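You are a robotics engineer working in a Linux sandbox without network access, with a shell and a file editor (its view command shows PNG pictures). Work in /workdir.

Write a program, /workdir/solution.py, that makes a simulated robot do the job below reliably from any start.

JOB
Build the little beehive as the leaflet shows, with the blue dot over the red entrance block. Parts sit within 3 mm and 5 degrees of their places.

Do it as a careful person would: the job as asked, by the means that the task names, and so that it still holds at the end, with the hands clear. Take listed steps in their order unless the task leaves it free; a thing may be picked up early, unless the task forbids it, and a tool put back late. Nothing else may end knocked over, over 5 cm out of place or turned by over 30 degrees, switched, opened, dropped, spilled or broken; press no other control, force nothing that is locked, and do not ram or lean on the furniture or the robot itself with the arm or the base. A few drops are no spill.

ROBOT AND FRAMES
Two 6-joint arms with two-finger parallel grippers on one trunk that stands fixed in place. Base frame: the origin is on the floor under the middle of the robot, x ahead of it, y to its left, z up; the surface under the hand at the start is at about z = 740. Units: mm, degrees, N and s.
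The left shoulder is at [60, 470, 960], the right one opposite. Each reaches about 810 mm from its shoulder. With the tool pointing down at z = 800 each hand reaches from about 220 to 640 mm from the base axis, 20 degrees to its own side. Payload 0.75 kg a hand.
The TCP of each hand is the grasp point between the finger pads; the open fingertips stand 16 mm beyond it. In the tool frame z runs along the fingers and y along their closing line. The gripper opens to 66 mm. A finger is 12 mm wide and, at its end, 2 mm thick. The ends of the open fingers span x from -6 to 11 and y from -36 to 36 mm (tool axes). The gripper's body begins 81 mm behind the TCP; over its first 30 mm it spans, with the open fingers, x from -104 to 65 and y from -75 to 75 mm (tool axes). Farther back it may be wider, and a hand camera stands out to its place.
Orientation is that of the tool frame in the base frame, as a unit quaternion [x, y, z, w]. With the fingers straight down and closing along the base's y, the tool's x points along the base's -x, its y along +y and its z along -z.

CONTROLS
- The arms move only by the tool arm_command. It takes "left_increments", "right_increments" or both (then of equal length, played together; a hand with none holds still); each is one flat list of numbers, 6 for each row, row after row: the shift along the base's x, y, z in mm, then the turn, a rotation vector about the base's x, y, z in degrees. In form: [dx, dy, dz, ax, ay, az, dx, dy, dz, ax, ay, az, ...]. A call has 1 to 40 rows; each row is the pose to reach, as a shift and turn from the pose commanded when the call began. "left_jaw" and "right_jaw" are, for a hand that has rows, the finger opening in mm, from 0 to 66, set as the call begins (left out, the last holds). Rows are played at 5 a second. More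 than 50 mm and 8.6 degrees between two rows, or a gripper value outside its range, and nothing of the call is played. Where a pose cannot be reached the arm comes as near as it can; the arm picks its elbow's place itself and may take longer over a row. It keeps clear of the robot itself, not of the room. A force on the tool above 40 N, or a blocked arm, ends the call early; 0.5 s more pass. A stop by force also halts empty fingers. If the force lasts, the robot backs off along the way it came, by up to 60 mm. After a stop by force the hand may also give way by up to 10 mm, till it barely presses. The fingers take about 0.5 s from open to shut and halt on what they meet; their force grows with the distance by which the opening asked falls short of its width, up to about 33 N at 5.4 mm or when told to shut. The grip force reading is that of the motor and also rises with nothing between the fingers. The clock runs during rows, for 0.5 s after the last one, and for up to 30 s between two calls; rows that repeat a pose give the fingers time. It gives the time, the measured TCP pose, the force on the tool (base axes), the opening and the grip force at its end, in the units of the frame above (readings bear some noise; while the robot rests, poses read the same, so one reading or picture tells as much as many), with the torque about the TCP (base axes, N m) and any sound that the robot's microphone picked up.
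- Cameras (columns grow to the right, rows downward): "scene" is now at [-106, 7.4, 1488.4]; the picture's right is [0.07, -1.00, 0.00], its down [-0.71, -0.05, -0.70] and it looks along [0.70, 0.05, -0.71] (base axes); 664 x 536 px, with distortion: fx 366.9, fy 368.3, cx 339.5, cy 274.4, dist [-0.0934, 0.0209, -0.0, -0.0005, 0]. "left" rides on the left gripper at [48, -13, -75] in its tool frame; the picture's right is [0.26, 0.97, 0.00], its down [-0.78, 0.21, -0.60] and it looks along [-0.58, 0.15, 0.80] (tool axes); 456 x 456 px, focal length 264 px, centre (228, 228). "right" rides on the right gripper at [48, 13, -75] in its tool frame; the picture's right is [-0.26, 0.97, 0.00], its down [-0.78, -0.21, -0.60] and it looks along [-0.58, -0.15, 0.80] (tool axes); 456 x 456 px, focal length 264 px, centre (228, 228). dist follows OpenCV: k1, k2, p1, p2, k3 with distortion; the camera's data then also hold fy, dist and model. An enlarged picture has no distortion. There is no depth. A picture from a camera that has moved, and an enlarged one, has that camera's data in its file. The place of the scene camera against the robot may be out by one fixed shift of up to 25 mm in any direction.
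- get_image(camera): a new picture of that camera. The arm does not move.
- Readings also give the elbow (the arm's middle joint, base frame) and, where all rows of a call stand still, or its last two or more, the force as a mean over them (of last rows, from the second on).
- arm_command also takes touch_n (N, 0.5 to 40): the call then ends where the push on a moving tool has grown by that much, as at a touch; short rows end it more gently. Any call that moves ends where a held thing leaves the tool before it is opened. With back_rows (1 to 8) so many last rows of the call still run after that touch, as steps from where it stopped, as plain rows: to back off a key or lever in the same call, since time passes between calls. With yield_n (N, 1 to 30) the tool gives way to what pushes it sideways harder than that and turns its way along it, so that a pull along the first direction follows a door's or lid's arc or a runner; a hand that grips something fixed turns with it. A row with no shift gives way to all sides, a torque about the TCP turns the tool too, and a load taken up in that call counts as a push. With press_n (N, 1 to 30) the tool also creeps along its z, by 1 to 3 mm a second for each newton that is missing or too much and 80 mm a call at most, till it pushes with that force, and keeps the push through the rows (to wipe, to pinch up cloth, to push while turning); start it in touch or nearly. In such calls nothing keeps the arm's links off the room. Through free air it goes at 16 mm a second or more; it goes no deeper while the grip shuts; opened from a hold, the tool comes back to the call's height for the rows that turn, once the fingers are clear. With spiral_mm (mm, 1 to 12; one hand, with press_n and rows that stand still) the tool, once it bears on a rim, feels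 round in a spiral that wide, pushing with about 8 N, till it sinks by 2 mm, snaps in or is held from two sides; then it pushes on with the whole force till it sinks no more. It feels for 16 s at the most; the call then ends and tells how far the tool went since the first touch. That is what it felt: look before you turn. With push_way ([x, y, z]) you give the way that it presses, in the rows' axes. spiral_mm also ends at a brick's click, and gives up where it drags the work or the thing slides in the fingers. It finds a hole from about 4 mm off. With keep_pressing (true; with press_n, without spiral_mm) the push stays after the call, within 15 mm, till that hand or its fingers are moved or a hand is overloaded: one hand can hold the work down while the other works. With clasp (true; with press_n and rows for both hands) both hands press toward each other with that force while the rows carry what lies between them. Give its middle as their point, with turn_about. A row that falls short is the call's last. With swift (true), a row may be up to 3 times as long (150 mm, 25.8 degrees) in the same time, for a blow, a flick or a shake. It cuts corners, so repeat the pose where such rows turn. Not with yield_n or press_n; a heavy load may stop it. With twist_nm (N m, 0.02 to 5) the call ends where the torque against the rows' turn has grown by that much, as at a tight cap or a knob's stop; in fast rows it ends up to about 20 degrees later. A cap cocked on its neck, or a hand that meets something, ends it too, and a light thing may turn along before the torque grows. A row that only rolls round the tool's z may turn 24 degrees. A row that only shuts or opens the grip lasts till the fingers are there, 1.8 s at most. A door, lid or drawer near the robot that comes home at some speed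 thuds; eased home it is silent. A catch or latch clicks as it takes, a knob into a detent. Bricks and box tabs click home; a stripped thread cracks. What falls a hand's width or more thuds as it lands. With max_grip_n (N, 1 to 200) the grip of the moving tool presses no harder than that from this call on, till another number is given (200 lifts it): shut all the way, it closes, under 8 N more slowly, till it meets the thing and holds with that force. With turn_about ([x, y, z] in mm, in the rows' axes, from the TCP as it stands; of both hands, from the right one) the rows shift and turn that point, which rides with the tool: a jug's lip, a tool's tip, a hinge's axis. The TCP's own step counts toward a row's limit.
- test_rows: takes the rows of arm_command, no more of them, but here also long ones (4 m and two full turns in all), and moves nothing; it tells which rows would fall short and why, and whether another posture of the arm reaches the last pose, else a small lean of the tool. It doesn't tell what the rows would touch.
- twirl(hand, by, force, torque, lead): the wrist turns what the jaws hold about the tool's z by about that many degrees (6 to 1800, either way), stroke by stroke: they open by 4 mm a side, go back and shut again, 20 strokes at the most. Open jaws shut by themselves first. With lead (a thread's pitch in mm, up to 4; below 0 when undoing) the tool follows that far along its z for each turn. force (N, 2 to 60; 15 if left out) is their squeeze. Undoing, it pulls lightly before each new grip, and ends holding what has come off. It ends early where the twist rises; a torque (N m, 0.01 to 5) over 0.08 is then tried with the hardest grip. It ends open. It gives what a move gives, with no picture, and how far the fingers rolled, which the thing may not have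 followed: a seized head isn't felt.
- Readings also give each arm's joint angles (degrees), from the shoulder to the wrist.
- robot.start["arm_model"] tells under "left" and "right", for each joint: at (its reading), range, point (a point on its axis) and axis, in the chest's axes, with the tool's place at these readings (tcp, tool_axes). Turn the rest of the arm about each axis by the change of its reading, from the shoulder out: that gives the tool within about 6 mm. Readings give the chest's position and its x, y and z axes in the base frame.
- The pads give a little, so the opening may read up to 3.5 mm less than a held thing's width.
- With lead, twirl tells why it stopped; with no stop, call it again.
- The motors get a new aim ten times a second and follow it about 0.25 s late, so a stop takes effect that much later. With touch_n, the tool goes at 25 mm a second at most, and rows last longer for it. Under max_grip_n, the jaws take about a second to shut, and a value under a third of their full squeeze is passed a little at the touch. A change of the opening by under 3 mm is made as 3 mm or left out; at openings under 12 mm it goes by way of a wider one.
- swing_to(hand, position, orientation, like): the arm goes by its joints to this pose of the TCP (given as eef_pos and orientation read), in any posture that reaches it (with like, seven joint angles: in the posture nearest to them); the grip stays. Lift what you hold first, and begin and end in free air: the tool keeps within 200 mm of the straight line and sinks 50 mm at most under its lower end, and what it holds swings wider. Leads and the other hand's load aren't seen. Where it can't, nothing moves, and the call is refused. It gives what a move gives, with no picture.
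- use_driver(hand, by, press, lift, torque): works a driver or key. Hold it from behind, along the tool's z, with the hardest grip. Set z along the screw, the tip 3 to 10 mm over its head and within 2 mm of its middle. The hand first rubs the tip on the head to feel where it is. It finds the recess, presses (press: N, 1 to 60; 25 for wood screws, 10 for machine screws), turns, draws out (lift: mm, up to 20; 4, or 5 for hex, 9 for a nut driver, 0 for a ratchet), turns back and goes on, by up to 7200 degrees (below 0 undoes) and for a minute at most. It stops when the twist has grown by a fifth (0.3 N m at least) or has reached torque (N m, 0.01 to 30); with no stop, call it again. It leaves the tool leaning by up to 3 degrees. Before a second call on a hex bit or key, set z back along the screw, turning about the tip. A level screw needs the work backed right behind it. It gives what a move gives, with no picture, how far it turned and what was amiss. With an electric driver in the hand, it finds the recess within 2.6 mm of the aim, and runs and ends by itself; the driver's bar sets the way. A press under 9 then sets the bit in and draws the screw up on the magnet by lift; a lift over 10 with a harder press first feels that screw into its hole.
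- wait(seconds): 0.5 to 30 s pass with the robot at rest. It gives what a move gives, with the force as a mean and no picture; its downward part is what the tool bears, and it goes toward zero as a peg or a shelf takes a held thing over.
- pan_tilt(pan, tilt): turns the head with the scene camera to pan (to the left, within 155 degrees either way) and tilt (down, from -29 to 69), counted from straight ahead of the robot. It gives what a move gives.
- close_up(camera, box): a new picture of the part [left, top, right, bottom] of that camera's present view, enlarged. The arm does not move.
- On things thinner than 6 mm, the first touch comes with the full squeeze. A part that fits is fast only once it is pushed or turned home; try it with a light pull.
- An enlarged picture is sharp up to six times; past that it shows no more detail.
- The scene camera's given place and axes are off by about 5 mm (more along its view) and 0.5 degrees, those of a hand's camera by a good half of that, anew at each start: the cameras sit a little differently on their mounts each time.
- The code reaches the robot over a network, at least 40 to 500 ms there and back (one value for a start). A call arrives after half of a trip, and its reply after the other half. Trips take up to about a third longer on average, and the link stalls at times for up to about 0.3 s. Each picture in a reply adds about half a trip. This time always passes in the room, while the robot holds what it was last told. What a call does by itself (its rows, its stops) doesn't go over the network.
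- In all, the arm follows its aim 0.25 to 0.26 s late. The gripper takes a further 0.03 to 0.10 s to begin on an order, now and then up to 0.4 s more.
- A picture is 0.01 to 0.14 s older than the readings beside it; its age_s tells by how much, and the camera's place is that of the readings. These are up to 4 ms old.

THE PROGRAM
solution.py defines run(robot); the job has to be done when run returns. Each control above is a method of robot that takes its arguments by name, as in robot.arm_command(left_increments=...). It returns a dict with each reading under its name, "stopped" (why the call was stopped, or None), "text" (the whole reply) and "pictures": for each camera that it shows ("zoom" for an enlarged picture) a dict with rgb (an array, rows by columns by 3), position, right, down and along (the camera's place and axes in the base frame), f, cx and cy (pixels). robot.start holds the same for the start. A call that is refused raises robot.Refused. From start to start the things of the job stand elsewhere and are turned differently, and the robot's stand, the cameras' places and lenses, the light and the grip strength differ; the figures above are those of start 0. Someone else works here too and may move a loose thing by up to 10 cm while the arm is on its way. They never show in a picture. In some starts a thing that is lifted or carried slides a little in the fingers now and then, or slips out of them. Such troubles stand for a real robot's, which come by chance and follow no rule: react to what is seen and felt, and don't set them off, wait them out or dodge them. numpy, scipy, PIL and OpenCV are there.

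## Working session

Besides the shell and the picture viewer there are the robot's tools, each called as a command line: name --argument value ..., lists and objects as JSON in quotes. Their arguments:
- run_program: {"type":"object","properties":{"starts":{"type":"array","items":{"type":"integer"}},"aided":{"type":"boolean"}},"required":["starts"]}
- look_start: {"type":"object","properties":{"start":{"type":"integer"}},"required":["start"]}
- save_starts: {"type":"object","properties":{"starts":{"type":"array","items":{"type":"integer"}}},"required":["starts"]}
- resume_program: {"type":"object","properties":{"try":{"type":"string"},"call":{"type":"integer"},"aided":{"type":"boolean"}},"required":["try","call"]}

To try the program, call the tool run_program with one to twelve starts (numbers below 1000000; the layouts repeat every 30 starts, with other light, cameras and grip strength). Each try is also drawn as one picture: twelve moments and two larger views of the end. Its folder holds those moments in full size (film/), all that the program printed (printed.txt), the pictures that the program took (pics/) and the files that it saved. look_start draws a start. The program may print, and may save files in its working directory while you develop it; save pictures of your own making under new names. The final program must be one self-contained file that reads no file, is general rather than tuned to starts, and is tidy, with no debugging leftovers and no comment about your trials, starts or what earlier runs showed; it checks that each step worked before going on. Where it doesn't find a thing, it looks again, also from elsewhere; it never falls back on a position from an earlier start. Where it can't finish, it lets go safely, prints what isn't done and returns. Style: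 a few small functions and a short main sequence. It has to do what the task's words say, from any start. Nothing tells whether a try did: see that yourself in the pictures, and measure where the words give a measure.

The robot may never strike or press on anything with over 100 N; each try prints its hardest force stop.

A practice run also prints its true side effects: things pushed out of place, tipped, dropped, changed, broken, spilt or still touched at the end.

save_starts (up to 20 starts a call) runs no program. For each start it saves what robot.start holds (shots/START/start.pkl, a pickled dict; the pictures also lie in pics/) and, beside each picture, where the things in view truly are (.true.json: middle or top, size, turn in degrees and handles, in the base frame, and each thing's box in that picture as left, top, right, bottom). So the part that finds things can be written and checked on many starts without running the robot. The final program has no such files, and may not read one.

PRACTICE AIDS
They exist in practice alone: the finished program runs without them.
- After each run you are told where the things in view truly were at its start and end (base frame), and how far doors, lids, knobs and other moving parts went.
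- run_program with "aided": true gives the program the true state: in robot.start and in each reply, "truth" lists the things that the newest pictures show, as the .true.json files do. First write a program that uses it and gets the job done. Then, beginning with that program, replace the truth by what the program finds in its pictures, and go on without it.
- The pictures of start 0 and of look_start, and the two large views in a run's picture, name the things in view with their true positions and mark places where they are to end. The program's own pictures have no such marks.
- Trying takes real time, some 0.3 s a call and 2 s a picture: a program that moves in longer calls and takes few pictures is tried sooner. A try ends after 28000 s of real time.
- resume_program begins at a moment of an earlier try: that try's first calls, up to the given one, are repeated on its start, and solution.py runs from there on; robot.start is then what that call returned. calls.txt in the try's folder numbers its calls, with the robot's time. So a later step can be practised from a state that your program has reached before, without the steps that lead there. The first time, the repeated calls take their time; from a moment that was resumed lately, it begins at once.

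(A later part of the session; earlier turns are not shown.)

```bash
cd /workdir && cat src/f_find.py src/g_plan.py
```

```text
# ---------------------------------------------------------------- finding things anywhere on the table

CELL = 6
AREA = np.stack(np.meshgrid(np.arange(140, 900, CELL), np.arange(-680, 740, CELL), indexing='ij'), -1)
NOWHERE = move(z=-5000)
LOOKS_LIKE = np.eye(len(COLOURS), dtype=np.float32)
LOOKS_LIKE[[WOOD, WHITE, GREY, GREY, COMB, COMB, COMB], [WHITE, GREY, ROBOT, WHITE, ROBOT, TABLE, WOOD]] = 0.8, *[0.5] * 6
IN_ODD_LIGHT = LOOKS_LIKE.copy()
IN_ODD_LIGHT[[TABLE, WOOD, WHITE, WHITE, WHITE], [WOOD, TABLE, WOOD, RED, COMB]] = 0.6


def area_pixels(view, height):
    return view.project(np.dstack([AREA, np.full(AREA.shape[:2], TABLE_Z + height)]))[0]


def within(cells, points):
    """Which of the points lie over these cells of the area."""
    i, j = np.clip((points[:, :2] - AREA[0, 0]) / CELL + 1, 0, np.array(cells.shape) + 1).astype(int).T
    return np.pad(cells, 1)[i, j] > 0


def colour_labels(view):
    """For each pixel the material nearest to its colour, judged against the colour of the table."""
    def nearest(colours, table):
        costs = [(colours - c).var(-1) + 0.03 * (colours - c).mean(-1) ** 2 for c in COLOURS - COLOURS[TABLE] + table]
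        return np.argmin(costs, axis=0).astype(np.uint8)

    colours, pixels = np.log(view.smooth), area_pixels(view, 0)[15:-30, 30:-20]
    samples, table = lookup(colours, pixels)[view.shows(pixels)], COLOURS[TABLE]
    for _ in range(4):
        table = np.median(np.vstack([samples[nearest(samples, table) == TABLE], table]), axis=0)
    return nearest(colours, table)


def table_top(view, labels):
    """Which cells of the area lie within the outline of the table."""
    pixels = area_pixels(view, 0)
    bare = np.uint8((lookup(np.float32(labels == TABLE), pixels) > 0.5) & view.shows(pixels))
    _, patches, stats, _ = cv2.connectedComponentsWithStats(cv2.morphologyEx(bare, cv2.MORPH_OPEN, np.ones((5, 5))))
    cells = cv2.findNonZero(np.uint8((patches > 0) & (stats[patches, cv2.CC_STAT_AREA] > 300)))
    return np.zeros_like(bare) if cells is None else cv2.fillConvexPoly(np.zeros_like(bare), cv2.convexHull(cells), 1)


def safe_ground(top, bodies):
    """The cells between these bodies, and those close to them that lie well within the table's outline."""
    cells = (np.vstack([apply(body.pose, body.shape.corners) for body in bodies])[:, 1::-1] - AREA[0, 0, ::-1]) / CELL
    inside = cv2.fillConvexPoly(np.zeros_like(top), cv2.convexHull(cells.astype(np.int32)), 1)
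    return inside | cv2.dilate(inside, np.ones((17, 17))) & cv2.erode(top, np.ones((7, 7)))


def likely_spots(world, view, labels, body, count=5):
    """Places where a patch of the body's colour and size shows that no other body accounts for."""
    likeness = LOOKS_LIKE[[b.shape.materials[0] for b in world.riders(body)]].max(0)
    pixels = area_pixels(view, body.shape.middle[2])
    mask = lookup(likeness[labels], pixels) * view.shows(pixels) * table_top(view, labels)
    mask[mask > 0] *= cast(world.others(), view.camera.pose[:3, 3], view.rays(pixels[mask > 0]))[2] == TABLE
    size = body.shape.radius / CELL
    heat = cv2.GaussianBlur(mask, (0, 0), 0.4 * size) - 0.7 * cv2.GaussianBlur(mask, (0, 0), 0.8 * size)
    least = max(0.02, 0.3 * heat.max())
    for _ in range(count):
        if heat.max() > least:
            spot = AREA[np.unravel_index(heat.argmax(), heat.shape)]
            heat[norm(AREA - spot, axis=2) < 0.8 * body.shape.radius] = 0
            yield spot


def rating(edges, labels, offsets=np.zeros((1, 1, 2)), stride=1):
    """How well the picture shows these edges and the colours beside them, at each pixel offset."""
    count = sum(map(len, edges))
    every, scores = slice(None, None, 1 + count * offsets.size // 300000), [np.zeros((1, *offsets.shape[:2]))]
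    for e in edges:
        scores.append(agreement(e, every, offsets, stride))
        for side, material in zip((-4, 4), e.beside):
            where = (e.pixels() + side * e.across)[every, None, None] + offsets + 0.5
            u, v = np.moveaxis(np.clip(where, 0, e.view.size - 1).astype(int), -1, 0)
            scores[-1] += 0.25 * LOOKS_LIKE[material[every, None, None], labels[v, u]]
    return np.vstack(scores).mean(0) * count / (count + 25)


def slide(world, view, labels, body, T, half=14):
    """Slide the body over the table from pose T to where it agrees best with the view."""
    world.put(body, T)
    (pixel,), (depth,) = view.project([body.middle])
    stride = np.clip(np.round(0.6 * body.shape.radius * view.f / depth / half), 1, 9)
    grid = stride * np.stack(np.meshgrid(*[np.arange(-half, half + 1)] * 2), -1)
    scores = rating(edges_of(world, [view], world.riders(body)), labels, grid, stride)
    ray, eye = view.rays(pixel + grid.reshape(-1, 2)[[scores.argmax()]])[0], view.camera.pose[:3, 3]
    return scores.max(), move(*eye + ray * (body.middle - eye)[2] / min(ray[2], -0.1) - body.middle) @ T


def fits_from(world, views, body, guesses, spread, merit):
    """Fit the body from each guess. Gives support, pose and state of each fit, those with most support and merit first."""
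    start, results = world.state(), []
    for T in guesses:
        world.put(body, T, body.parent)
        world.loosen(body, spread)
        borne = fit(world, views, world.riders(body))
        results.append((borne + merit(), borne, body.pose, world.state()))
        world.restore(start)
    return [result[1:] for result in sorted(results, key=lambda result: -result[0])] + [(0, body.pose, start)]


def best_fit(world, views, body, guesses, spread, merit=lambda: 0):
    borne, _, state = fits_from(world, views, body, guesses, spread, merit)[0]
    world.restore(state)
    return borne


def locate(world, view, body, stances):
    """Search the whole view for the body, resting on the table in one of these stances. Gives its support."""
    world.put(body, NOWHERE)
    labels = colour_labels(view)
    guesses = [move(*spot, TABLE_Z) @ stance for spot in likely_spots(world, view, labels, body) for stance in stances]
    for kept in (16, 6):
        slid = sorted((slide(world, view, labels, body, T) for T in guesses), key=lambda guess: -guess[0])
        guesses = [T for _, T in slid[:kept]]
    return best_fit(world, [view], body, guesses, (8, 8, 0.1, 0, 0, 5),
                    lambda: 2 * rating(edges_of(world, [view], world.riders(body)), labels).item())


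# ---------------------------------------------------------------- finding a part that lies any way up

@cache
def silhouettes(shape):
    """Many directions, and from each the points and materials of a shape that an even bundle of rays meets."""
    grid = shape.radius * np.stack(np.meshgrid(*[np.linspace(-1, 1, 20)] * 2), -1).reshape(-1, 2)
    turns, points, materials = random_turns(600)[:, :3, :3], [], []
    for R in turns:
        eye = 700 * R[:, 2]
        rays = unit(grid @ R[:, :2].T - eye)
        distance, _, material = shape.cast(shape.middle + eye, rays)
        met = distance.argsort()[:170]
        points.append(eye + rays[met] * np.minimum(distance[met, None], 1000))
        materials.append(material[met])
    return turns[:, :, 2], np.float32(points), np.array(materials)


def explainer(world, view, body):
    """A function that tells for many poses of the body's middle how much of the view's colours only the body explains."""
    (columns, rows), eye = view.size // 4, view.camera.pose[:3, 3]
    grid = 4 * np.stack(np.meshgrid(range(columns), range(rows)), -1).reshape(-1, 2)
    depth, _, expected = cast(world.others(body), eye, view.rays(grid))
    labels, (ways, points, materials) = colour_labels(view)[grid[:, 1], grid[:, 0]], silhouettes(body.shape)
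    beyond = (expected == TABLE) & ~within(world.table, eye + depth[:, None] * view.rays(grid))
    gains = (LOOKS_LIKE ** 2)[:, labels] - np.where(beyond, 1, IN_ODD_LIGHT[expected, labels])
    gains[TABLE], distance = 0, norm(body.middle - eye)

    def explained(poses):
        T = np.float32(inv(view.camera.pose) @ poses)
        side = (np.einsum('nji,nj->ni', T[:, :3, :3], T[:, :3, 3]) @ ways.T).argmin(1)
        p = points[side] @ T[:, :3, :3].transpose(0, 2, 1) + T[:, None, :3, 3]
        pixels = view.centre + view.f * p[..., :2] / np.maximum(p[..., 2:], 1)
        shown = view.shows(pixels)
        cells = shown * ((pixels / 4 + 0.5).astype(int) @ (1, columns))
        gaps = shown * (depth[cells] - norm(p, axis=2))
        afloat = np.clip(np.where(shown, gaps, gaps.max(1, keepdims=True)).min(1) - 15, 0, 500) / 150
        size = np.minimum(distance / norm(T[:, :3, 3], axis=1), 1.4) ** 2 / 100
        return size * (gains[materials[side], cells] * (gaps > 0)).sum(1) - afloat
    return explained


def tumble(score, centre, spread, count=500):
    """Poses about a centre, turned any way, climb to a high score. Gives the best of those that differ."""
    swarm, values, found = random_turns(count), np.full(count, -np.inf), []
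    swarm[:, :3, 3] = RNG.normal(centre, spread, (count, 3))
    for step in np.geomspace(40, 2, 45):
        nudges = random_turns(10 * count, step)
        nudges[:, :3, 3] = RNG.normal(0, 0.6 * step, (len(nudges), 3))
        tries = np.repeat(swarm, 10, axis=0) @ nudges
        scores = score(tries) - 0.01 * (norm(tries[:, :3, 3] - centre, axis=1) / spread) ** 2
        best = scores.reshape(-1, 10).argmax(1) + 10 * np.arange(count)
        better = scores[best] > values
        swarm[better], values[better] = tries[best[better]], scores[best[better]]
    for T in swarm[np.argsort(-values)]:
        if len(found) < 30 and all(apart(T, U, 25, 25) > 1 for U in found):
            found.append(T)
    return found


def locate_fallen(world, views, body, spread, hunches):
    """Search these views for the body about its believed place, and at these poses. Gives its support."""
    def score(poses):
        return sum((explained(poses) / len(views) for explained in explainers), np.zeros(len(poses)))

    def merit():
        gap = leeway([(body.shape, body.pose)], world.others(body), 30)
        return score((body.pose @ middle)[None])[0] - max(gap / 150, -gap / 40)

    explainers, middle = [explainer(world, view, body) for view in views], move(*body.shape.middle)
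    guesses = [T @ inv(middle) for T in tumble(score, body.middle, spread)]
    best = [T for _, T, _ in fits_from(world, views, body, hunches + guesses, np.full(6, 9), merit)[:8]]
    turned = [best[0] @ middle @ pose(turn=turn) @ inv(middle) for turn in Rotation.create_group('O').as_rotvec(degrees=True)]
    return best_fit(world, views, body, hunches + best + turned, np.full(6, 5), merit)


# ---------------------------------------------------------------- planning

Hold = namedtuple('Hold', 'point heading width tilt cost')
HOLDS = {
    'block': [*[Hold((x, 0, 13), 0, 15, 50, abs(x) / 40) for x in (0, -21, 21)], Hold((0, 0, 11.5), 90, 60, 50, 2)],
    'box': [Hold((4, y, 95), 0, 7.2, 40, 0) for y in (-61.4, 61.4)],
    'screen': [Hold((0, y, z), 90, 5, 70, abs(y) / 30) for y, z in ((0, 112), (-45, 112), (45, 112), (-49, 92), (49, 92))],
    'feeder': [Hold((0, 0, 104), 0, 4, 20, 0), *[Hold((x, 0, 106), 0, 4, 30, 0.5) for x in (-6, 6)],
               *[Hold((x, 0, 108.5), 0, 4, 35, 1.5) for x in (-6, 6)], Hold((0, 0, 102), 90, 36, 50, 0.5),
               *[Hold((0, y, z), 90, 36, 80, 1) for y in (-34, 34) for z in (70, 100)]],
    'frame': [Hold((0, 0, 97), 90, 8, 20, 0), Hold((0, 0, 98.5), 90, 8, 50, 0.2), Hold((0, 0, 100), 90, 8, 50, 1.5),
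              *[Hold((0, y, 83), 90, 20, 70, 1) for y in (-47, 47)]],
    'board': [Hold((0, 0, 19), heading, 24, 50, 0) for heading in range(0, 180, 15)],
    'roof': [Hold((0, 0, 67), 0, 18, 40, 0)],
}
ACROSS_X, ACROSS_Y, ACROSS_Z = rz(90), rz(0), rx(90)
MAKESHIFT_HOLDS = {
    'block': [((21, 0, 7.7), ACROSS_Y, 15), ((21, 0, 7.7), ACROSS_Z, 15.5)],
    'screen': [(point, ACROSS_X, 5) for point in ((0, 0, 14), (0, 36, 14), (0, 45, 60), (0, 45, 111))],
    'feeder': [*[((0, 33, z), ACROSS_X, 36) for z in (18, 57)], *[((x, 46.5, 106), ACROSS_Y, 3) for x in (-6, 6)]],
    'frame': [*[((0, y, z), ACROSS_X, 12) for y, z in ((0, 6), (41, 9), (41, 45))], ((0, 45, 82), ACROSS_X, 20),
              ((0, 0, 94), ACROSS_Y, 25.6), *[((x, y, 83.1), ACROSS_Z, 8.2) for x, y in ((-6.5, 27), (6.5, 27), (0, 52))]],
    'board': [((x, y, 7.3), ACROSS_Z, 4.6) for x, y in ((0, 50), (92, 0), (92, 50), (92, -50))],
}
STANDS_ALONE = ('block', 'feeder', 'board', 'roof', 'box')
FITS_LOOSELY = ('feeder', 'frame')
RACK_SLOTS = {'frame': [move(x, 0, 12) for x in range(-100, 61, 40)], 'screen': [move(100, 0, 12)]}
PAD = move(3.5, 0, 10)
BACK = move(z=-50)
PLAYS = {18: 0, 12: 0.1, 8: 0.4, 6: 0.8, 4: 1.6, 2: 2.8, 1: 4}
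LEAST_PLAY = 6
HAND_GAP = 20
Grasp = namedtuple('Grasp', 'local width cost')
Visit = namedtuple('Visit', 'cost reach grasp jaw seat')
Plan = namedtuple('Plan', 'cost take passes leave')
cost_of = attrgetter('cost')


@cache
def grasps(name):
    """Tool poses on a part, in its frame. Leaning a little, with the camera on top, shows the most."""
    found = [Grasp(tool(hold.point, hold.heading + turn, tilt) @ inv(PAD), hold.width, hold.cost + ((tilt - 10) / 40) ** 2)
             for hold, turn in product(HOLDS[name], (0, 180)) for tilt in range(-hold.tilt, hold.tilt + 1, 10)]
    found += [Grasp(rz(side) @ move(*point) @ across @ tool((0, 0, 0), turn, tilt) @ inv(PAD) @ move(z=-2.5), width, 7)
              for point, across, width in MAKESHIFT_HOLDS.get(name, ())
              for side, turn, tilt in product((0, 180), (0, 180), range(0, 360, 18))]
    return [g for g in found if room(fingers_at(g.local, g.width + 6) + [(SHAPES['palm'], g.local)],
                                     [(SHAPES[name], np.eye(4))], 2) > 0.8]


def lift_for(world, part, T):
    """How far a part has to rise from pose T to be clear of all that stands close by."""
    near = [other for other in world.others(part) if other[0].materials[0] != ROBOT and other[0] is not SHAPES['leaflet']
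            and room([(part.shape, T)], [other], 15) < 15]
    top = max([apply(U, shape.corners)[:, 2].max() for shape, U in near], default=TABLE_Z)
    return top - TABLE_Z - headroom([(part.shape, T)]) + 22


def hover(arm, part, T, grip, height):
    """The tool pose that holds a part this high over pose T. A loosely fitting part leans toward an arm that is short."""
    T = move(z=height) @ T
    way = arm.base.pose[:3, 3] - apply(T @ grip, (0, 0, -200))
    lean = np.clip((norm(way) - 580) / 4.5, 0, 13 * (height / 150) ** 2 * (part.name in FITS_LOOSELY))
    return pose(T[:3, 3], lean * unit(np.cross((0, 0, 1), way))) @ move(*-T[:3, 3]) @ T @ grip


class Seat(namedtuple('Seat', 'on local gates')):
    """A part's place on another body (or on the table), and the heights over it at which the part could catch."""

    def pose(self, height=0):
        return move(z=height) @ (self.on.pose if self.on else np.eye(4)) @ self.local

    def height(self, part):
        return (inv(self.pose()) @ part.pose)[2, 3]

    def miss(self, part):
        return apply(inv(self.pose()), part.middle) - part.shape.middle

    def aim(self, arm, height, offset=(0, 0)):
        return hover(arm, arm.load, self.pose() @ move(*offset), inv(arm.load.local), height)


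def stations(arm, part, T, grip, lift):
    """Tool poses with the part at T, drawn back from it, and with the part lifted."""
    return [T @ grip, T @ grip @ BACK, *[hover(arm, part, T, grip, share * lift) for share in (0.6, 1)]]


def visit(reach, grasp, part, seat, lift, obstacles):
    """What it takes to fetch or leave a part at a seat with this grasp; None where that cannot be done."""
    poses = stations(reach.arm, part, seat.pose(), grasp.local, lift)
    cost, poses = reach.strain(*poses), [*poses, between(*poses[:2], 0.4)]
    if cost == np.inf:
        return None
    limbs = [solid for U in poses for solid in reach.limbs(reach.angles(U)) + fingers_at(U, grasp.width + LEAST_PLAY)[2:]]
    cramp = 1 - leeway(limbs, obstacles, 12) / 12
    for play in PLAYS if cramp < 0.75 else ():
        fingers = [solid for U in poses for solid in fingers_at(U, grasp.width + play)]
        if grasp.width + play <= WIDE and leeway(fingers, obstacles, 2) >= 0.5 + play / 12:
            jaw = max(grasp.width + max(play, LEAST_PLAY), 12)
            return Visit(cost + grasp.cost / 2 + 6 * cramp ** 2 + PLAYS[play], reach, grasp, jaw, seat)


def visits(rig, part, seats, choices):
    """The possible visits to these seats with these choices of (reach, grasp), the best first."""
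    obstacles, lifts = rig.around(part), [lift_for(rig.world, part, seat.pose()) for seat in seats if choices]
    found = [visit(*choice, part, seat, lift, obstacles) for seat, lift in zip(seats, lifts) for choice in choices]
    return sorted(filter(None, found), key=cost_of)


def joined(takes, endings):
    """Plans that begin with one of these visits and go on like one of these plans, the best first."""
    plans = [plan._replace(cost=take.cost + plan.cost, take=take) for take, plan in product(takes, endings)
             if take.reach is plan.take.reach and take.grasp is plan.take.grasp]
    return sorted(plans, key=cost_of)


def direct(leaves):
    """Endings in which the hand that has the part also leaves it."""
    return [Plan(leave.cost, leave, (), leave) for leave in leaves]


def hands_clear(a, b):
    """Whether two hands have room beside each other in these visits to one part."""
    fingers = [fingers_at(v.grasp.local, v.grasp.width + max(PLAYS)) for v in (a, b)]
    palms = [[(SHAPES['palm'], v.grasp.local)] for v in (a, b)]
    return (room(palms[0], palms[1] + fingers[1], HAND_GAP) >= HAND_GAP
            and room(palms[1], fingers[0], HAND_GAP) >= HAND_GAP and room(*fingers, 12) >= 12)


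def meetings(rig, part):
    """Poses of a part at which two hands might meet, and their costs: best upright, low and well over the table."""
    turns = np.array([rx(lean) @ rz(yaw) for lean, yaw in product((-20, 0, 20), range(0, 360, 20))] + list(random_turns(400)))
    poses, costs = [], []
    for x, y, z in product((290, 340, 390, 440), (-70, 0, 70), (940, 1000)):
        near_edge = sum(not within(rig.world.table, circle(radius, 8) + np.array([x, y])).all() for radius in (65, 130))
        poses.append(move(x, y, z) @ turns @ move(*-part.shape.middle))
        costs.append(2 + np.arccos(turns[:, 2, 2].clip(-1, 1)) / 2 + abs(y) / 700 + (z - 1000) / 300 + 0.5 * near_edge)
    return np.vstack(poses), np.hstack(costs)


def passed(rig, part, givers, endings):
    """Plans in which the part is passed in the air to the other hand, which goes on like one of these endings."""
    obstacles, (poses, prices), strains = rig.around(part), meetings(rig, part), {}
    for giver in givers if part.name in MAKESHIFT_HOLDS else ():
        for ending in islice((e for e in endings if e.take.reach is not giver.reach and hands_clear(giver, e.take)), 2):
            pair = giver, ending.take
            for v in pair:
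                if id(v) not in strains:
                    strains[id(v)] = v.reach.strain(poses @ v.grasp.local, poses @ v.grasp.local @ BACK)
            costs = prices + sum(strains[id(v)] for v in pair)
            for k in costs.argsort()[:min(20, np.isfinite(costs).sum())]:
                limbs = [v.reach.limbs(v.reach.angles(poses[k] @ v.grasp.local @ U)) for U in (np.eye(4), BACK) for v in pair]
                if leeway(sum(limbs, [(part.shape, poses[k])]), obstacles, 30) >= 30 and room(*limbs[:2]) >= HAND_GAP:
                    yield Plan(ending.cost + costs[k], giver, ((poses[k], ending.take), *ending.passes), ending.leave)
                    break


def free_seats(rig, part, groups, count=1000):
    """The part's empty slots in the rack, else free spots of the table within reach of some visit of each group."""
    obstacles, points = rig.around(part), np.insert(AREA[rig.ground > 0], 2, TABLE_Z + 14, axis=1)
    for seat in [Seat(rig.things['rack'], T, [18]) for T in RACK_SLOTS.get(part.name, ())]:
        if all(norm(seat.miss(frame)) > 25 for frame in (part, *rig.frames)):
            yield seat
    for group in groups:
        points = points[np.any([norm((points - r.base[:3, 3])[:, :2], axis=1) < 700 for r in {v.reach for v in group}], 0)]
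    for shape, T in obstacles:
        points = points[shape.clearance(apply(inv(T), points)) > part.shape.high[:2].min() + 12]
    for x, y, _ in RNG.permutation(np.repeat(points, 8, axis=0))[:count * (part.name in STANDS_ALONE)]:
        T = move(x, y, TABLE_Z) @ rz(RNG.uniform(0, 360))
        if within(rig.ground, apply(T, 0.7 * part.shape.corners)).all() and room([(part.shape, T)], obstacles, 12) >= 12:
            yield Seat(None, T, [0])


def visits_like(rig, part, seat, some):
    """Visits to a seat with the three grasps among these visits that suit it best."""
    costs = np.array([v.cost + v.reach.strain(seat.pose() @ v.grasp.local) for v in some])
    return visits(rig, part, [seat], [(some[k].reach, some[k].grasp) for k in costs.argsort()[:3] if costs[k] < np.inf])


def stopovers(rig, part, takes, endings):
    """Plans that first set the part down where it can be taken as one of the endings needs it."""
    onward = [plan.take._replace(cost=plan.cost) for plan in endings]
    for seat in free_seats(rig, part, (takes, onward)) if endings else ():
        for rest in joined(visits_like(rig, part, seat, onward), endings)[:1]:
            for plan in joined(takes, direct(visits_like(rig, part, seat, takes)))[:1]:
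                yield plan._replace(cost=plan.cost + rest.cost + 3)


def takes_of(rig, part):
    """All ways to get the part into a hand, and all choices of (reach, grasp). After setbacks, chance has a say."""
    reaches, holder = {arm: Reach(arm) for arm in rig.arms}, rig.holder(part)
    choices = [(reach, grasp._replace(cost=grasp.cost + RNG.uniform(0, 2 * rig.setbacks)))
               for reach, grasp in product(reaches.values(), grasps(part.name))]
    if not holder:
        return visits(rig, part, [Seat(None, part.pose, [])], choices), choices
    held = reaches[holder], Grasp(inv(part.local), holder.opening + 1, 0)
    return [Visit(0, *held, None, None)], choices + [held]


def ever_longer_plans(rig, part, takes, choices, endings):
    grips = [Visit(grasp.cost / 2, reach, grasp, None, None) for reach, grasp in choices if RNG.random() < 200 / len(choices)]
    yield joined(takes, endings)
    while takes and endings:
        yield joined(takes, islice(passed(rig, part, takes, endings), 12))
        yield islice(stopovers(rig, part, takes, endings), 25)
        endings = joined(grips, passed(rig, part, grips, endings))


def choose_plan(rig, part, seats):
    """The best way to bring a part to one of these seats, or else a step nearer to that; None if there is none."""
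    (takes, choices), plans = takes_of(rig, part), []
    endings = direct(visits(rig, part, seats, choices))
    for good_enough, more in zip((4, 6, 9, 11, 20, 30), ever_longer_plans(rig, part, takes, choices, endings)):
        plans += more
        if any(plan.cost - takes[0].cost <= good_enough for plan in plans):
            break
    return min(plans, key=cost_of, default=None)


def clearing_plan(rig, part, seats):
    """Another part that stands in the way of this one, and a plan that sets it aside."""
    wanted = [(part.shape, T) for T in (part.pose, seats[0].pose())]
    for other in (rig.things[name] for name in STANDS_ALONE):
        there, gap = other.local, room([(other.shape, other.pose)], wanted, 200)
        if other is not part and other.parent is None and gap < 200:
            other.local = NOWHERE
            helps, other.local = choose_plan(rig, part, seats), there
            takes, plans = takes_of(rig, other)[0] if helps else [], []
            for seat in free_seats(rig, other, [takes]) if takes else ():
                if room([(other.shape, seat.pose())], wanted, 300) > gap + 60:
                    plans += joined(takes, direct(visits_like(rig, other, seat, takes)))
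            if plans:
                return other, min(plans, key=lambda plan: plan.cost + apart(there, plan.leave.seat.pose(), 200, 90))
    raise Trouble(f'no hand can bring the {part.name} to its place')


def spaced(reach, corners):
    """Joint angles along a chain of postures, as far apart as the rows of a call may be."""
    fine = np.vstack([np.linspace(a, b, 16) for a, b in zip(corners, corners[1:])])
    poses = [reach.pose(angles) for angles in fine]
    way = np.cumsum([0] + [apart(A, B, 32, 5.5) + 1e-6 for A, B in zip(poses, poses[1:])])
    return list(np.transpose([np.interp(eased(way[-1]) * way[-1], way, column) for column in fine.T]))


def exits(reach, angles, is_free):
    """A posture, and some higher ones to which the way from it is free. A stretched arm draws in as it rises."""
    yield angles
    T = reach.pose(angles)
    inward = np.interp(angles[2], (30, 70), (0.5, 0)) * unit((reach.base - T)[:2, 3])
    for height in (10, 40, 80, 120, 170):
        higher = [reach.angles(move(*RNG.normal(height * inward, size), height) @ T) for size in np.linspace(0, 50, 20)]
        postures = np.clip(angles + (higher - angles + 180) % 360 - 180, *LIMITS.T)
        yield from islice((posture for posture in postures if is_free([angles, posture])), 2)


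def detours(reach, start, goal, is_free):
    """Chains of postures from start to goal, the plainest first."""
    def length(corners):
        return norm(np.diff([(*reach.pose(angles)[:3, 3], *angles) for angles in corners], axis=0), axis=1).sum()

    def bent(up, over, size):
        return [start, up, np.clip(RNG.normal(up + RNG.random(6) * (over - up), size), *LIMITS.T), over, goal]

    yield [start, goal]
    pairs = list(product(exits(reach, start, is_free), exits(reach, goal, is_free)))
    ways = [[start, *pair, goal] for pair in pairs] + [bent(*pair, size) for pair in pairs for size in (2, 4, 8, 12, 20, 30)]
    yield from sorted(ways, key=lambda corners: length(corners) + 50 * len(corners))


def free_way(arm, goal, obstacles):
    """A path through free air to these joint angles. Near its ends it may be as close to things as they are."""
    def clearance(angles):
        return leeway(reach.solids(angles), obstacles, margin + 3)

    def is_free(corners):
        return all(clearance(angles) >= min(margin, *[least + 0.4 * norm(angles - end) for end, least in ends])
                   for angles in RNG.permutation(spaced(reach, corners)))

    reach = Reach(arm)
    for margin in (22, 12, 7):
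        ends = [(angles, clearance(angles) - 3) for angles in (arm.angles, goal)]
        for corners in filter(is_free, detours(reach, arm.angles, goal, is_free)):
            return spaced(reach, corners)
    raise Trouble(f'the {arm.name} arm finds no free way')


def travel(arm, goal):
    arm.play(free_way(arm, goal, arm.world.others(arm.links[0])))


def viewpoint(rig, arm, points, obstacles, keep_off=()):
    """Joint angles from which this arm's camera sees the points best, from another side than the scene camera."""
    reach, centre, options = Reach(arm), np.mean(points, axis=0), []
    scene_way = unit(centre - rig.scene.body.pose[:3, 3])
    for heading, tilt, distance, roll in product(range(0, 360, 20), (30, 45, 60, 75), (250, 330, 420, 520), (-50, 0, 50)):
        T = tool(centre, heading, tilt - 15) @ rz(roll) @ move(z=-distance) @ ry(15) @ move(-48, 0, 75)
        way = unit(centre - apply(T, (48, 0, -75)))
        options.append((reach.strain(T) + distance / 500 - norm(np.cross(way, scene_way))
                        + norm(reach.angles(T) - arm.angles) / 600, T))
    best = (np.inf, arm.rest)
    for cost, T in sorted(options, key=lambda option: option[0]):
        if cost < best[0]:
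            solids, eye = reach.solids(reach.angles(T)), apply(T, (48, 0, -75))
            if leeway(solids, [*obstacles, *keep_off], 50) >= 50:
                hidden = cast(obstacles, eye, unit(points - eye))[0] < norm(points - eye, axis=1) - 3
                best = min(best, (cost + 3 * hidden.mean(), reach.angles(T)), key=lambda option: option[0])
    return best[1]
```

```bash
cd /workdir && cat src/h_skill.py src/i_main.py
```

```text
# ---------------------------------------------------------------- looking

ON_TABLE = np.array([1, 1, 0.05, 0.02, 0.02, 0.5])
IN_SLOT = np.array([1, 1, 0.3, 0.3, 1, 0.5])
IN_HAND = np.array([1, 0.15, 1, 0.5, 1.2, 0.4])
LOOKOUTS = [((400, 360, 1040), 60, 30), ((330, 140, 1030), 10, 40), ((390, 200, 1040), -110, 30),
            ((330, 120, 1020), 180, 20), ((500, 150, 1050), -80, 25), ((540, 400, 1050), -60, 25)]
SEEN, WELL_SEEN, CLEARLY_SEEN = 0.37, 0.5, 0.6


class Rig:
    """The robot, and the things of the job."""

    def __init__(self, robot):
        self.world = world = World()
        stand = world.add('stand', spread=(12, 12, 0, 0, 0, 0.4))
        self.arms = [Arm(robot, world, name, stand) for name in ('left', 'right')]
        world.add('trunk', parent=self.arms[0].base)
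        for arm in self.arms[::-1]:
            arm.swing_to_rest()
        robot.pan_tilt(pan=5, tilt=52)
        picture = robot.get_image(camera='scene')['pictures']['scene']
        turn = Rotation.from_matrix(np.transpose([picture[k] for k in ('right', 'down', 'along')])).as_rotvec(degrees=True)
        self.scene = Camera(robot, 'scene', world.add('eye', pose(picture['position'], turn), None, (11, 11, 13, 0.5, 0.5, 0.5)))
        self.things = {name: world.add(name, NOWHERE, None, np.zeros(6))
                       for name in ('roof', 'feeder', 'leaflet', 'box', 'rack', 'floor', 'board', 'block')}
        self.things['screen'] = world.add('screen', RACK_SLOTS['screen'][0] @ ry(2), self.things['rack'], 2 * IN_SLOT)
        self.frames = [world.add('frame', T, self.things['rack'], IN_SLOT) for T in RACK_SLOTS['frame']]
        self.ground, self.setbacks, self.troubles = None, 0, (Trouble, robot.Refused)

    def other(self, arm):
        return self.arms[arm is self.arms[0]]

    def holder(self, part):
        return next((arm for arm in self.arms if arm.load is part), None)

    def around(self, *parts):
        """Shape and pose of everything but the arms and these parts."""
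        return self.world.others(*parts, *[arm.links[0] for arm in self.arms])

    def loose(self):
        return [body for body in (*self.things.values(), *self.frames) if body.parent is None]

    def stand_of(self, part):
        return next(body for body in self.loose() if part.rides_on(body))


def outline_of(*bodies):
    return np.vstack([apply(body.pose, body.shape.points) for body in bodies])


def views_of(points, cameras, margin=25):
    return [view for view in (camera.view(points, margin) for camera in cameras) if view]


def track(world, views, body, spread, frame=None):
    """Fit a body that should be near its believed place, and farther off if it is not. Gives its support."""
    start, results = world.state(), []
    for factor, doubt in ((1, 0), (3, 0.02), (8, 0.05)):
        world.restore(start)
        world.loosen(body, factor * spread, frame)
        results.append((fit(world, views, world.riders(body)) - doubt, world.state()))
        if results[-1][0] > CLEARLY_SEEN:
            break
    borne, state = max(results, key=lambda result: result[0])
    world.restore(state if borne > SEEN else start)
    return borne


def go_to_lookout(arm, lookout):
    (x, y, z), heading, tilt = lookout
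    travel(arm, Reach(arm).angles(tool((x, y * arm.side, z), heading * arm.side, tilt)))


def retire(arm):
    if np.abs(arm.angles - arm.rest).max() > 5:
        travel(arm, arm.rest)


def open_wide(arm):
    if arm.opening < WIDE - 5:
        arm.grip(WIDE)


def vantages(rig, body):
    """The scene camera with the arms out of its way, then the cameras of the free hands from place to place."""
    for arm in rig.arms:
        if arm.load is not body:
            retire(arm)
    yield rig.scene
    for arm in rig.arms:
        for lookout in () if arm.load else LOOKOUTS[3:] + LOOKOUTS[:3]:
            go_to_lookout(arm, lookout)
            open_wide(arm)
            yield arm.camera
        retire(arm)


def dot_is_wrong(world, view, box):
    """Whether the view shows the blue dot on the box's back, or none on its front."""
    spots, eye = apply(box.pose, [(0, -66, 45), (0, 66, 45)]), view.camera.pose[:3, 3]
    pixels = view.project(spots)[0]
    seen = view.shows(pixels) & (cast(world.others(), eye, unit(spots - eye))[0] > norm(spots - eye, axis=1))
    red, _, blue = lookup(view.smooth, pixels).T
    return (seen & ((blue > 1.4 * red) != (True, False))).any()


def spot(rig, camera, view, body):
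    """Look for a body all over one view, and make sure of it in an enlarged one."""
    world, yaws = rig.world, range(-130, -49, 10) if body.name == 'leaflet' else range(0, 360, 12)
    if locate(world, view, body, [rz(yaw) for yaw in yaws]) > 0.15:
        views, turns = views_of(outline_of(*world.riders(body)), [camera]), [0, 180] if body.name == 'floor' else [0]
        if body.name == 'box' and any(dot_is_wrong(world, near, body) for near in views):
            turns = [180]
        if best_fit(world, views, body, [body.pose @ rz(turn) for turn in turns], 6 * ON_TABLE) > SEEN:
            return True
    world.put(body, NOWHERE)
    return False


def find_standing(rig, body):
    return any(spot(rig, camera, camera.view(), body) for camera in vantages(rig, body))


def make_sure_of(rig, part, hunch):
    """Look with all cameras at where a fallen part seems to lie. Tells whether it is seen to rest there."""
    for arm in rig.arms:
        if not arm.load:
            travel(arm, viewpoint(rig, arm, outline_of(part), rig.world.others(arm.links[0])))
            open_wide(arm)
    world, start = rig.world, rig.world.state()
    views = views_of(outline_of(part), [rig.scene, *[arm.camera for arm in rig.arms]], 70)
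    borne, solids = locate_fallen(world, views, part, 45, [hunch, part.pose]), solids_of([part])
    if borne < WELL_SEEN or abs(leeway(solids, world.others(part), 30)) > 3.5:
        world.restore(start)
        world.put(part, solids[0][1], part.parent)
        return False
    if not part.parent and room(solids, solids_of(world.riders(rig.things['floor']))) < 3:
        world.put(part, part.pose, rig.things['floor'])
    return True


def find_fallen(rig, part):
    """Look for a part that may lie any way up, first near its believed place."""
    world, hunch = rig.world, part.pose
    for camera in vantages(rig, part):
        for spread in (90, 0, 200) if camera is rig.scene else (150,):
            world.put(part, hunch, part.parent)
            views = views_of(outline_of(part), [camera], 2 * spread)
            if not spread or (views and locate_fallen(world, views, part, spread, [hunch]) > SEEN):
                if make_sure_of(rig, part, hunch) or make_sure_of(rig, part, hunch):
                    return True
    return False


def find(rig, body):
    searches = [find_standing] * (body.name not in RACK_SLOTS and not rig.holder(body))
    searches.insert(not (body.fell or rig.setbacks), find_fallen)
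    hunch, parent = body.pose, rig.holder(body) and body.parent
    for search in searches if body.name in HOLDS and hunch[2, 3] > 0 else [find_standing] * 2:
        rig.world.put(body, hunch, parent)
        if search(rig, body):
            body.lost = False
            return
    rig.world.put(body, hunch, parent)
    raise Missing(f'the {body.name} is nowhere to be seen')


def best_of(count, world, attempt):
    """Make a fit several times over, and keep the one with the most support."""
    start, results = world.state(), []
    for _ in range(count):
        results.append((attempt(), world.state()))
        world.restore(start)
    world.restore(max([(SEEN, start), *results], key=lambda result: result[0])[1])


def calibrate(rig, arm):
    """Learn where the hand camera sits from the fingers, and the arm's errors from the things on the table."""
    def fit_things():
        borne = 0
        for k in RNG.permutation(len(views)):
            arm.assume(postures[k])
            borne += fit(rig.world, [views[k]], [b for b in (*rig.things.values(), *rig.frames) if b.name != 'leaflet'])
        arm.assume(postures[-1])
        return borne / len(views)

    postures, views = [], []
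    for lookout in LOOKOUTS[:4]:
        go_to_lookout(arm, lookout)
        postures.append(arm.angles)
        views.append(arm.camera.view())
    best_of(3, rig.world, lambda: fit(rig.world, views, arm.fingers[:2]))
    best_of(3, rig.world, fit_things)
    retire(arm)


def survey(rig):
    view = rig.scene.view()
    rig.world.table = table_top(view, colour_labels(view))
    missing = [body for body in rig.loose() if not spot(rig, rig.scene, view, body)]
    for arm in rig.arms:
        calibrate(rig, arm)
    for body in missing:
        find(rig, body)
    rig.ground = safe_ground(rig.world.table, rig.loose())


def review(rig):
    """Find anew whatever was lost or no longer stands where it did."""
    view = rig.scene.view()
    for body in rig.loose():
        edges = edges_of(rig.world, [view], rig.world.riders(body))
        body.lost |= sum(map(len, edges)) > body.shape.radius / 2 and support(edges) < 0.25
    for body in sorted(rig.world.solids, key=attrgetter('fell')):
        if body.lost:
            find(rig, body)


def follow(world, views, body, spread, frame=None):
    if track(world, views, body, spread, frame) < SEEN:
        body.lost = True
        raise Trouble(f'the {body.name} is not where it was')


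def watch_load(arm, views, factor):
    """See how the part lies in the fingers."""
    follow(arm.world, views, arm.load, factor * IN_HAND, arm.hand.pose @ PAD)


def watch_part(rig, part, cameras):
    """See where a part is, whether it stands on the table, sits in something or is held."""
    views = views_of(outline_of(part), cameras)
    if rig.holder(part):
        return watch_load(rig.holder(part), views, 1.5)
    follow(rig.world, views, rig.stand_of(part), ON_TABLE)
    if part.parent or part.fell:
        follow(rig.world, views, part, IN_SLOT)


# ---------------------------------------------------------------- handling

FEELERS = np.array([(0, 0), (0, 0), (1, 1), (-1, -1), (0, 0), (1, -1), (-1, 1), (0, 0), (2, 2), (-2, -2), (2, -2), (-2, 2)]) * 0.8


def make_way(arm, solids, gap=60):
    if room(Reach(arm).solids(arm.angles), solids, gap) < gap:
        retire(arm)


def advance(rig, arm, T):
    """Travel to a tool pose with the right of way over the other arm, unless that has a load."""
    other, reach = rig.other(arm), Reach(arm)
    parked = Reach(other).solids(other.angles if other.load else other.rest)
    path = free_way(arm, reach.angles(T), rig.around() + parked)
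    if not other.load:
        make_way(other, [solid for angles in path for solid in reach.solids(angles)], 30)
    arm.play(path)


def swept(visit, part, T, lift):
    """What the arm and the part take up on a visit to pose T."""
    reach, grip = visit.reach, visit.grasp.local
    return [solid for U in stations(reach.arm, part, T, grip, lift)
            for solid in (*reach.limbs(reach.angles(U)), *fingers_at(U, WIDE), (part.shape, U @ inv(grip)))]


def close_on(rig, arm, part, grasp, jaw):
    """Bring the open hand to the part, steered by the cameras, and take hold of it."""
    cameras, expected = [arm.camera, rig.scene], part.pose
    advance(rig, arm, part.pose @ grasp.local @ BACK)
    arm.grip(jaw)
    for back, tolerance in ((22, 2.5), (0, 1.1)):
        watch_part(rig, part, cameras)
        if apart(expected, part.pose, 15, 10) > 1:
            raise Trouble(f'the {part.name} has moved')
        arm.settle(part.pose @ grasp.local @ move(z=-back), tolerance)
    arm.grip(0)
    if not grasp.width - 4 < arm.opening < grasp.width + 3:
        raise Trouble(f'the {arm.name} hand missed the {part.name}')
    arm.load, arm.held_width = part, arm.opening
    rig.world.put(part, part.pose, arm.hand)
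    rig.world.loosen(part, (0.7, 1, 0.7, 2, 1, 1.5), arm.hand.pose @ PAD)


def let_go(arm, jaw):
    arm.load = None
    arm.grip(min(jaw, WIDE))
    arm.line(arm.hand.pose @ BACK)


def lift_out(arm):
    """Raise the load till it is clear of all that stands close by."""
    part, T, lift = arm.load, arm.load.pose, lift_for(arm.world, arm.load, arm.load.pose)
    for height in np.arange(lift, 3, -45)[::-1]:
        arm.line(hover(arm, part, T, inv(part.local), height), 7, free=height == lift)
    arm.settle(hover(arm, part, T, inv(part.local), max(lift, 0)), 5)


def pick(rig, part, visit):
    arm = visit.reach.arm
    make_way(rig.other(arm), swept(visit, part, part.pose, lift_for(rig.world, part, part.pose)))
    close_on(rig, arm, part, visit.grasp, visit.jaw)
    lift_out(arm)


def hand_over(rig, part, meeting, visit):
    giver, taker = rig.holder(part), visit.reach.arm
    advance(rig, giver, meeting @ inv(part.local))
    watch_part(rig, part, [giver.camera, rig.scene])
    close_on(rig, taker, part, visit.grasp, min(visit.grasp.width + max(PLAYS), WIDE))
    let_go(giver, giver.opening + 14)


def look_at_seat(rig, arm, seat, factor):
    """See with all three cameras how the held part stands to its seat."""
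    lower = apply(seat.pose(max(0, seat.height(arm.load) - 50)), arm.load.shape.points)
    views = views_of(np.vstack([outline_of(arm.load), lower]), [arm.camera, rig.other(arm).camera, rig.scene])
    if seat.on:
        follow(rig.world, views, rig.stand_of(seat.on), 0.5 * ON_TABLE)
    watch_load(arm, views, factor)


def sink(arm, seat, offset):
    """Lower the part in short steps, aiming deeper where it rubs, till it catches or is home. Tells whether it is home."""
    lag, height = 0, seat.height(arm.load)
    while True:
        gate = max(g for g in (*seat.gates, -np.inf) if g < height + 1.5)
        goal = max(gate - 5 if height < gate + 8 else max(gate + 4, height - 16), -1.5)
        arm.line(move(z=-lag) @ seat.aim(arm, goal, offset), 3.5, free=False)
        height = seat.height(arm.load)
        lag = max(0, lag + height - goal)
        if (goal < 0 and height < 2) or lag > (3 if abs(height - gate) < 2 else 12):
            return height < 2


def centre(arm, seat):
    """Where the part has come down beside the middle of its seat, raise it a little and set it down again."""
    offset = np.zeros(2)
    for tolerance in (1.2, 1.3, 1.5, 1.7):
        if norm(seat.miss(arm.load)[:2]) > tolerance:
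            arm.line(seat.aim(arm, 4, offset), 3.5, free=False)
            offset -= 0.5 * seat.miss(arm.load)[:2]
            arm.line(seat.aim(arm, -1.5, offset), 2.5, free=False)
            offset -= 0.3 * seat.miss(arm.load)[:2]


def insert(rig, arm, seat):
    """Lower the part into its seat. Where it catches, raise it a little, look again and feel round."""
    part, height = arm.load, seat.gates[0] + 6
    look_at_seat(rig, arm, seat, 2)
    arm.settle(seat.aim(arm, max(height, seat.height(part))), 2)
    for count, offset in enumerate(FEELERS):
        arm.line(seat.aim(arm, height), 5, free=count == 0)
        if not offset.any():
            look_at_seat(rig, arm, seat, 1)
        if height > seat.gates[0] + 2:
            arm.settle(seat.aim(arm, height - 1.5, offset))
        if sink(arm, seat, offset):
            return centre(arm, seat)
        height = seat.height(part) + 6
    raise Trouble(f'the {part.name} does not go into its place')


def place(rig, part, visit):
    arm, seat, lift = visit.reach.arm, visit.seat, lift_for(rig.world, part, visit.seat.pose())
    watcher, solids = rig.other(arm), swept(visit, part, seat.pose(), lift)
    points = apply(seat.pose(seat.gates[0] + 7), part.shape.points)
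    post = viewpoint(rig, watcher, points, rig.around() + [solid for solid in solids if solid[0] is not part.shape], solids)
    advance(rig, arm, seat.aim(arm, lift))
    travel(watcher, post)
    open_wide(watcher)
    insert(rig, arm, seat)
    rig.world.put(part, part.pose, seat.on)
    rig.world.loosen(part, (1.5, 1.5, 1.5, 1, 1, 1))
    let_go(arm, visit.jaw)
    watch_part(rig, part, [arm.camera, watcher.camera, rig.scene])


def fallen(rig, part):
    """Where the part would come to rest if it fell straight down."""
    T, obstacles = part.pose, rig.around(part)
    while leeway([(part.shape, move(z=-3) @ T)], obstacles, 0) > -2:
        T = move(z=-3) @ T
    return T


def lower_loads(rig):
    """Leave what the hands hold on whatever lies under it."""
    for arm, part in [(arm, arm.load) for arm in rig.arms if arm.load]:
        arm.line(fallen(rig, part) @ inv(part.local), 5, free=False)
        rig.world.put(part, part.pose)
        let_go(arm, arm.opening + 14)


def withdraw(rig, arm):
    """Take the hand out of whatever it was doing, with its load if it still has one."""
    if arm.load:
        return lift_out(arm)
    if room(fingers_at(arm.hand.pose, arm.opening), rig.world.others(arm.links[0]), 40) < 40:
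        let_go(arm, max(arm.opening + LEAST_PLAY, 14))
    retire(arm)


def recover(rig):
    for arm in rig.arms:
        arm.read(arm.robot.wait(seconds=0.5))
        if arm.load and not arm.holds():
            rig.world.put(arm.load, fallen(rig, arm.load))
            arm.load.lost = arm.load.fell = True
            arm.load = None
    for arm in sorted(rig.arms, key=lambda arm: arm.load is not None):
        withdraw(rig, arm)


# ---------------------------------------------------------------- the job

class Step:
    """One of some like parts is to sit on another body; all but the box may face either way."""

    def __init__(self, parts, on, local, gates):
        self.parts, self.fitted, self.tries = parts, None, 0
        self.seats = [Seat(on, local @ rz(turn), gates) for turn in ([0] if parts[0].name == 'box' else [0, 180])]

    def misfit(self, part):
        middle = move(*part.shape.middle)
        return min(apart(seat.pose() @ middle, part.pose @ middle, 3, 4.6) for seat in self.seats)

    def is_done(self):
        limit = 1.5 if self.fitted else min(0.62 + 0.04 * self.tries, 1)
        self.fitted = next((part for part in self.parts if self.misfit(part) < limit and not part.lost), None)
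        return self.fitted is not None


def leaflet_steps(rig):
    things = {name: [body] for name, body in rig.things.items()}
    floor, box = rig.things['floor'], rig.things['box']
    return [Step(things['block'], floor, move(0, -57.5, 23.8), [16]),
            Step(things['box'], floor, move(z=39.7), [12]),
            Step(things['screen'], box, move(50, 0, -16), [108, 83]),
            Step(things['feeder'], box, move(74.5, 0, -16), [126, 100]),
            *[Step(rig.frames, box, move(x, 0, 5.8), [26, 7]) for x in (-80, 32, -52, 4, -24)],
            Step(things['board'], box, move(z=105), [5]),
            Step(things['roof'], box, move(z=95), [20])]


def handiest(rig, parts, seats):
    """Of some like parts the one to take next, and the plan for it."""
    options = []
    strays = sorted((part for part in parts if part.parent is not rig.things['rack']), key=lambda part: not rig.holder(part))
    for part in strays[:1] or parts:
        if all(plan.cost > 5.5 for _, plan in options):
            options += [(part, plan) for plan in [choose_plan(rig, part, seats)] if plan]
    return min(options, key=lambda option: option[1].cost) if options else clearing_plan(rig, part, seats)


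def carry(rig, part, plan):
    if not rig.holder(part):
        pick(rig, part, plan.take)
    for meeting, visit in plan.passes:
        hand_over(rig, part, meeting, visit)
    place(rig, part, plan.leave)


def free_hands(rig, but=()):
    """Set down what the hands hold, unless it is one of these parts."""
    for arm in rig.arms:
        if arm.load and arm.load not in but:
            carry(rig, *handiest(rig, [arm.load], list(islice(free_seats(rig, arm.load, []), 10))))


def build(rig, steps):
    """Work on the first step that is not done, till none is left or one has been tried too often."""
    step, shaken = steps[0], False
    while step.tries < 9:
        try:
            if shaken:
                recover(rig)
            review(rig)
            left = [step for step in steps if not step.is_done()]
            if not left:
                return
            step, rig.setbacks = left[0], max(0, left[0].tries - 2)
            parts = [part for part in step.parts if all(part is not other.fitted for other in steps)]
            free_hands(rig, parts)
            carry(rig, *handiest(rig, parts, step.seats))
            shaken = False
        except rig.troubles as trouble:
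            print(f'Setback: {trouble}.')
            shaken = True
        step.tries += 1


def run(robot):
    rig = Rig(robot)
    steps = leaflet_steps(rig)
    try:
        survey(rig)
        build(rig, steps)
    except (Missing, *rig.troubles) as trouble:
        print(f'Giving up: {trouble}.')
    for tidy in (recover, free_hands, lower_loads, recover):
        with suppress(*rig.troubles):
            tidy(rig)
    left = [step.parts[0].name for step in steps if not step.is_done()]
    print(f'Not in place: {", ".join(left)}.' if left else 'The hive is built.')
```

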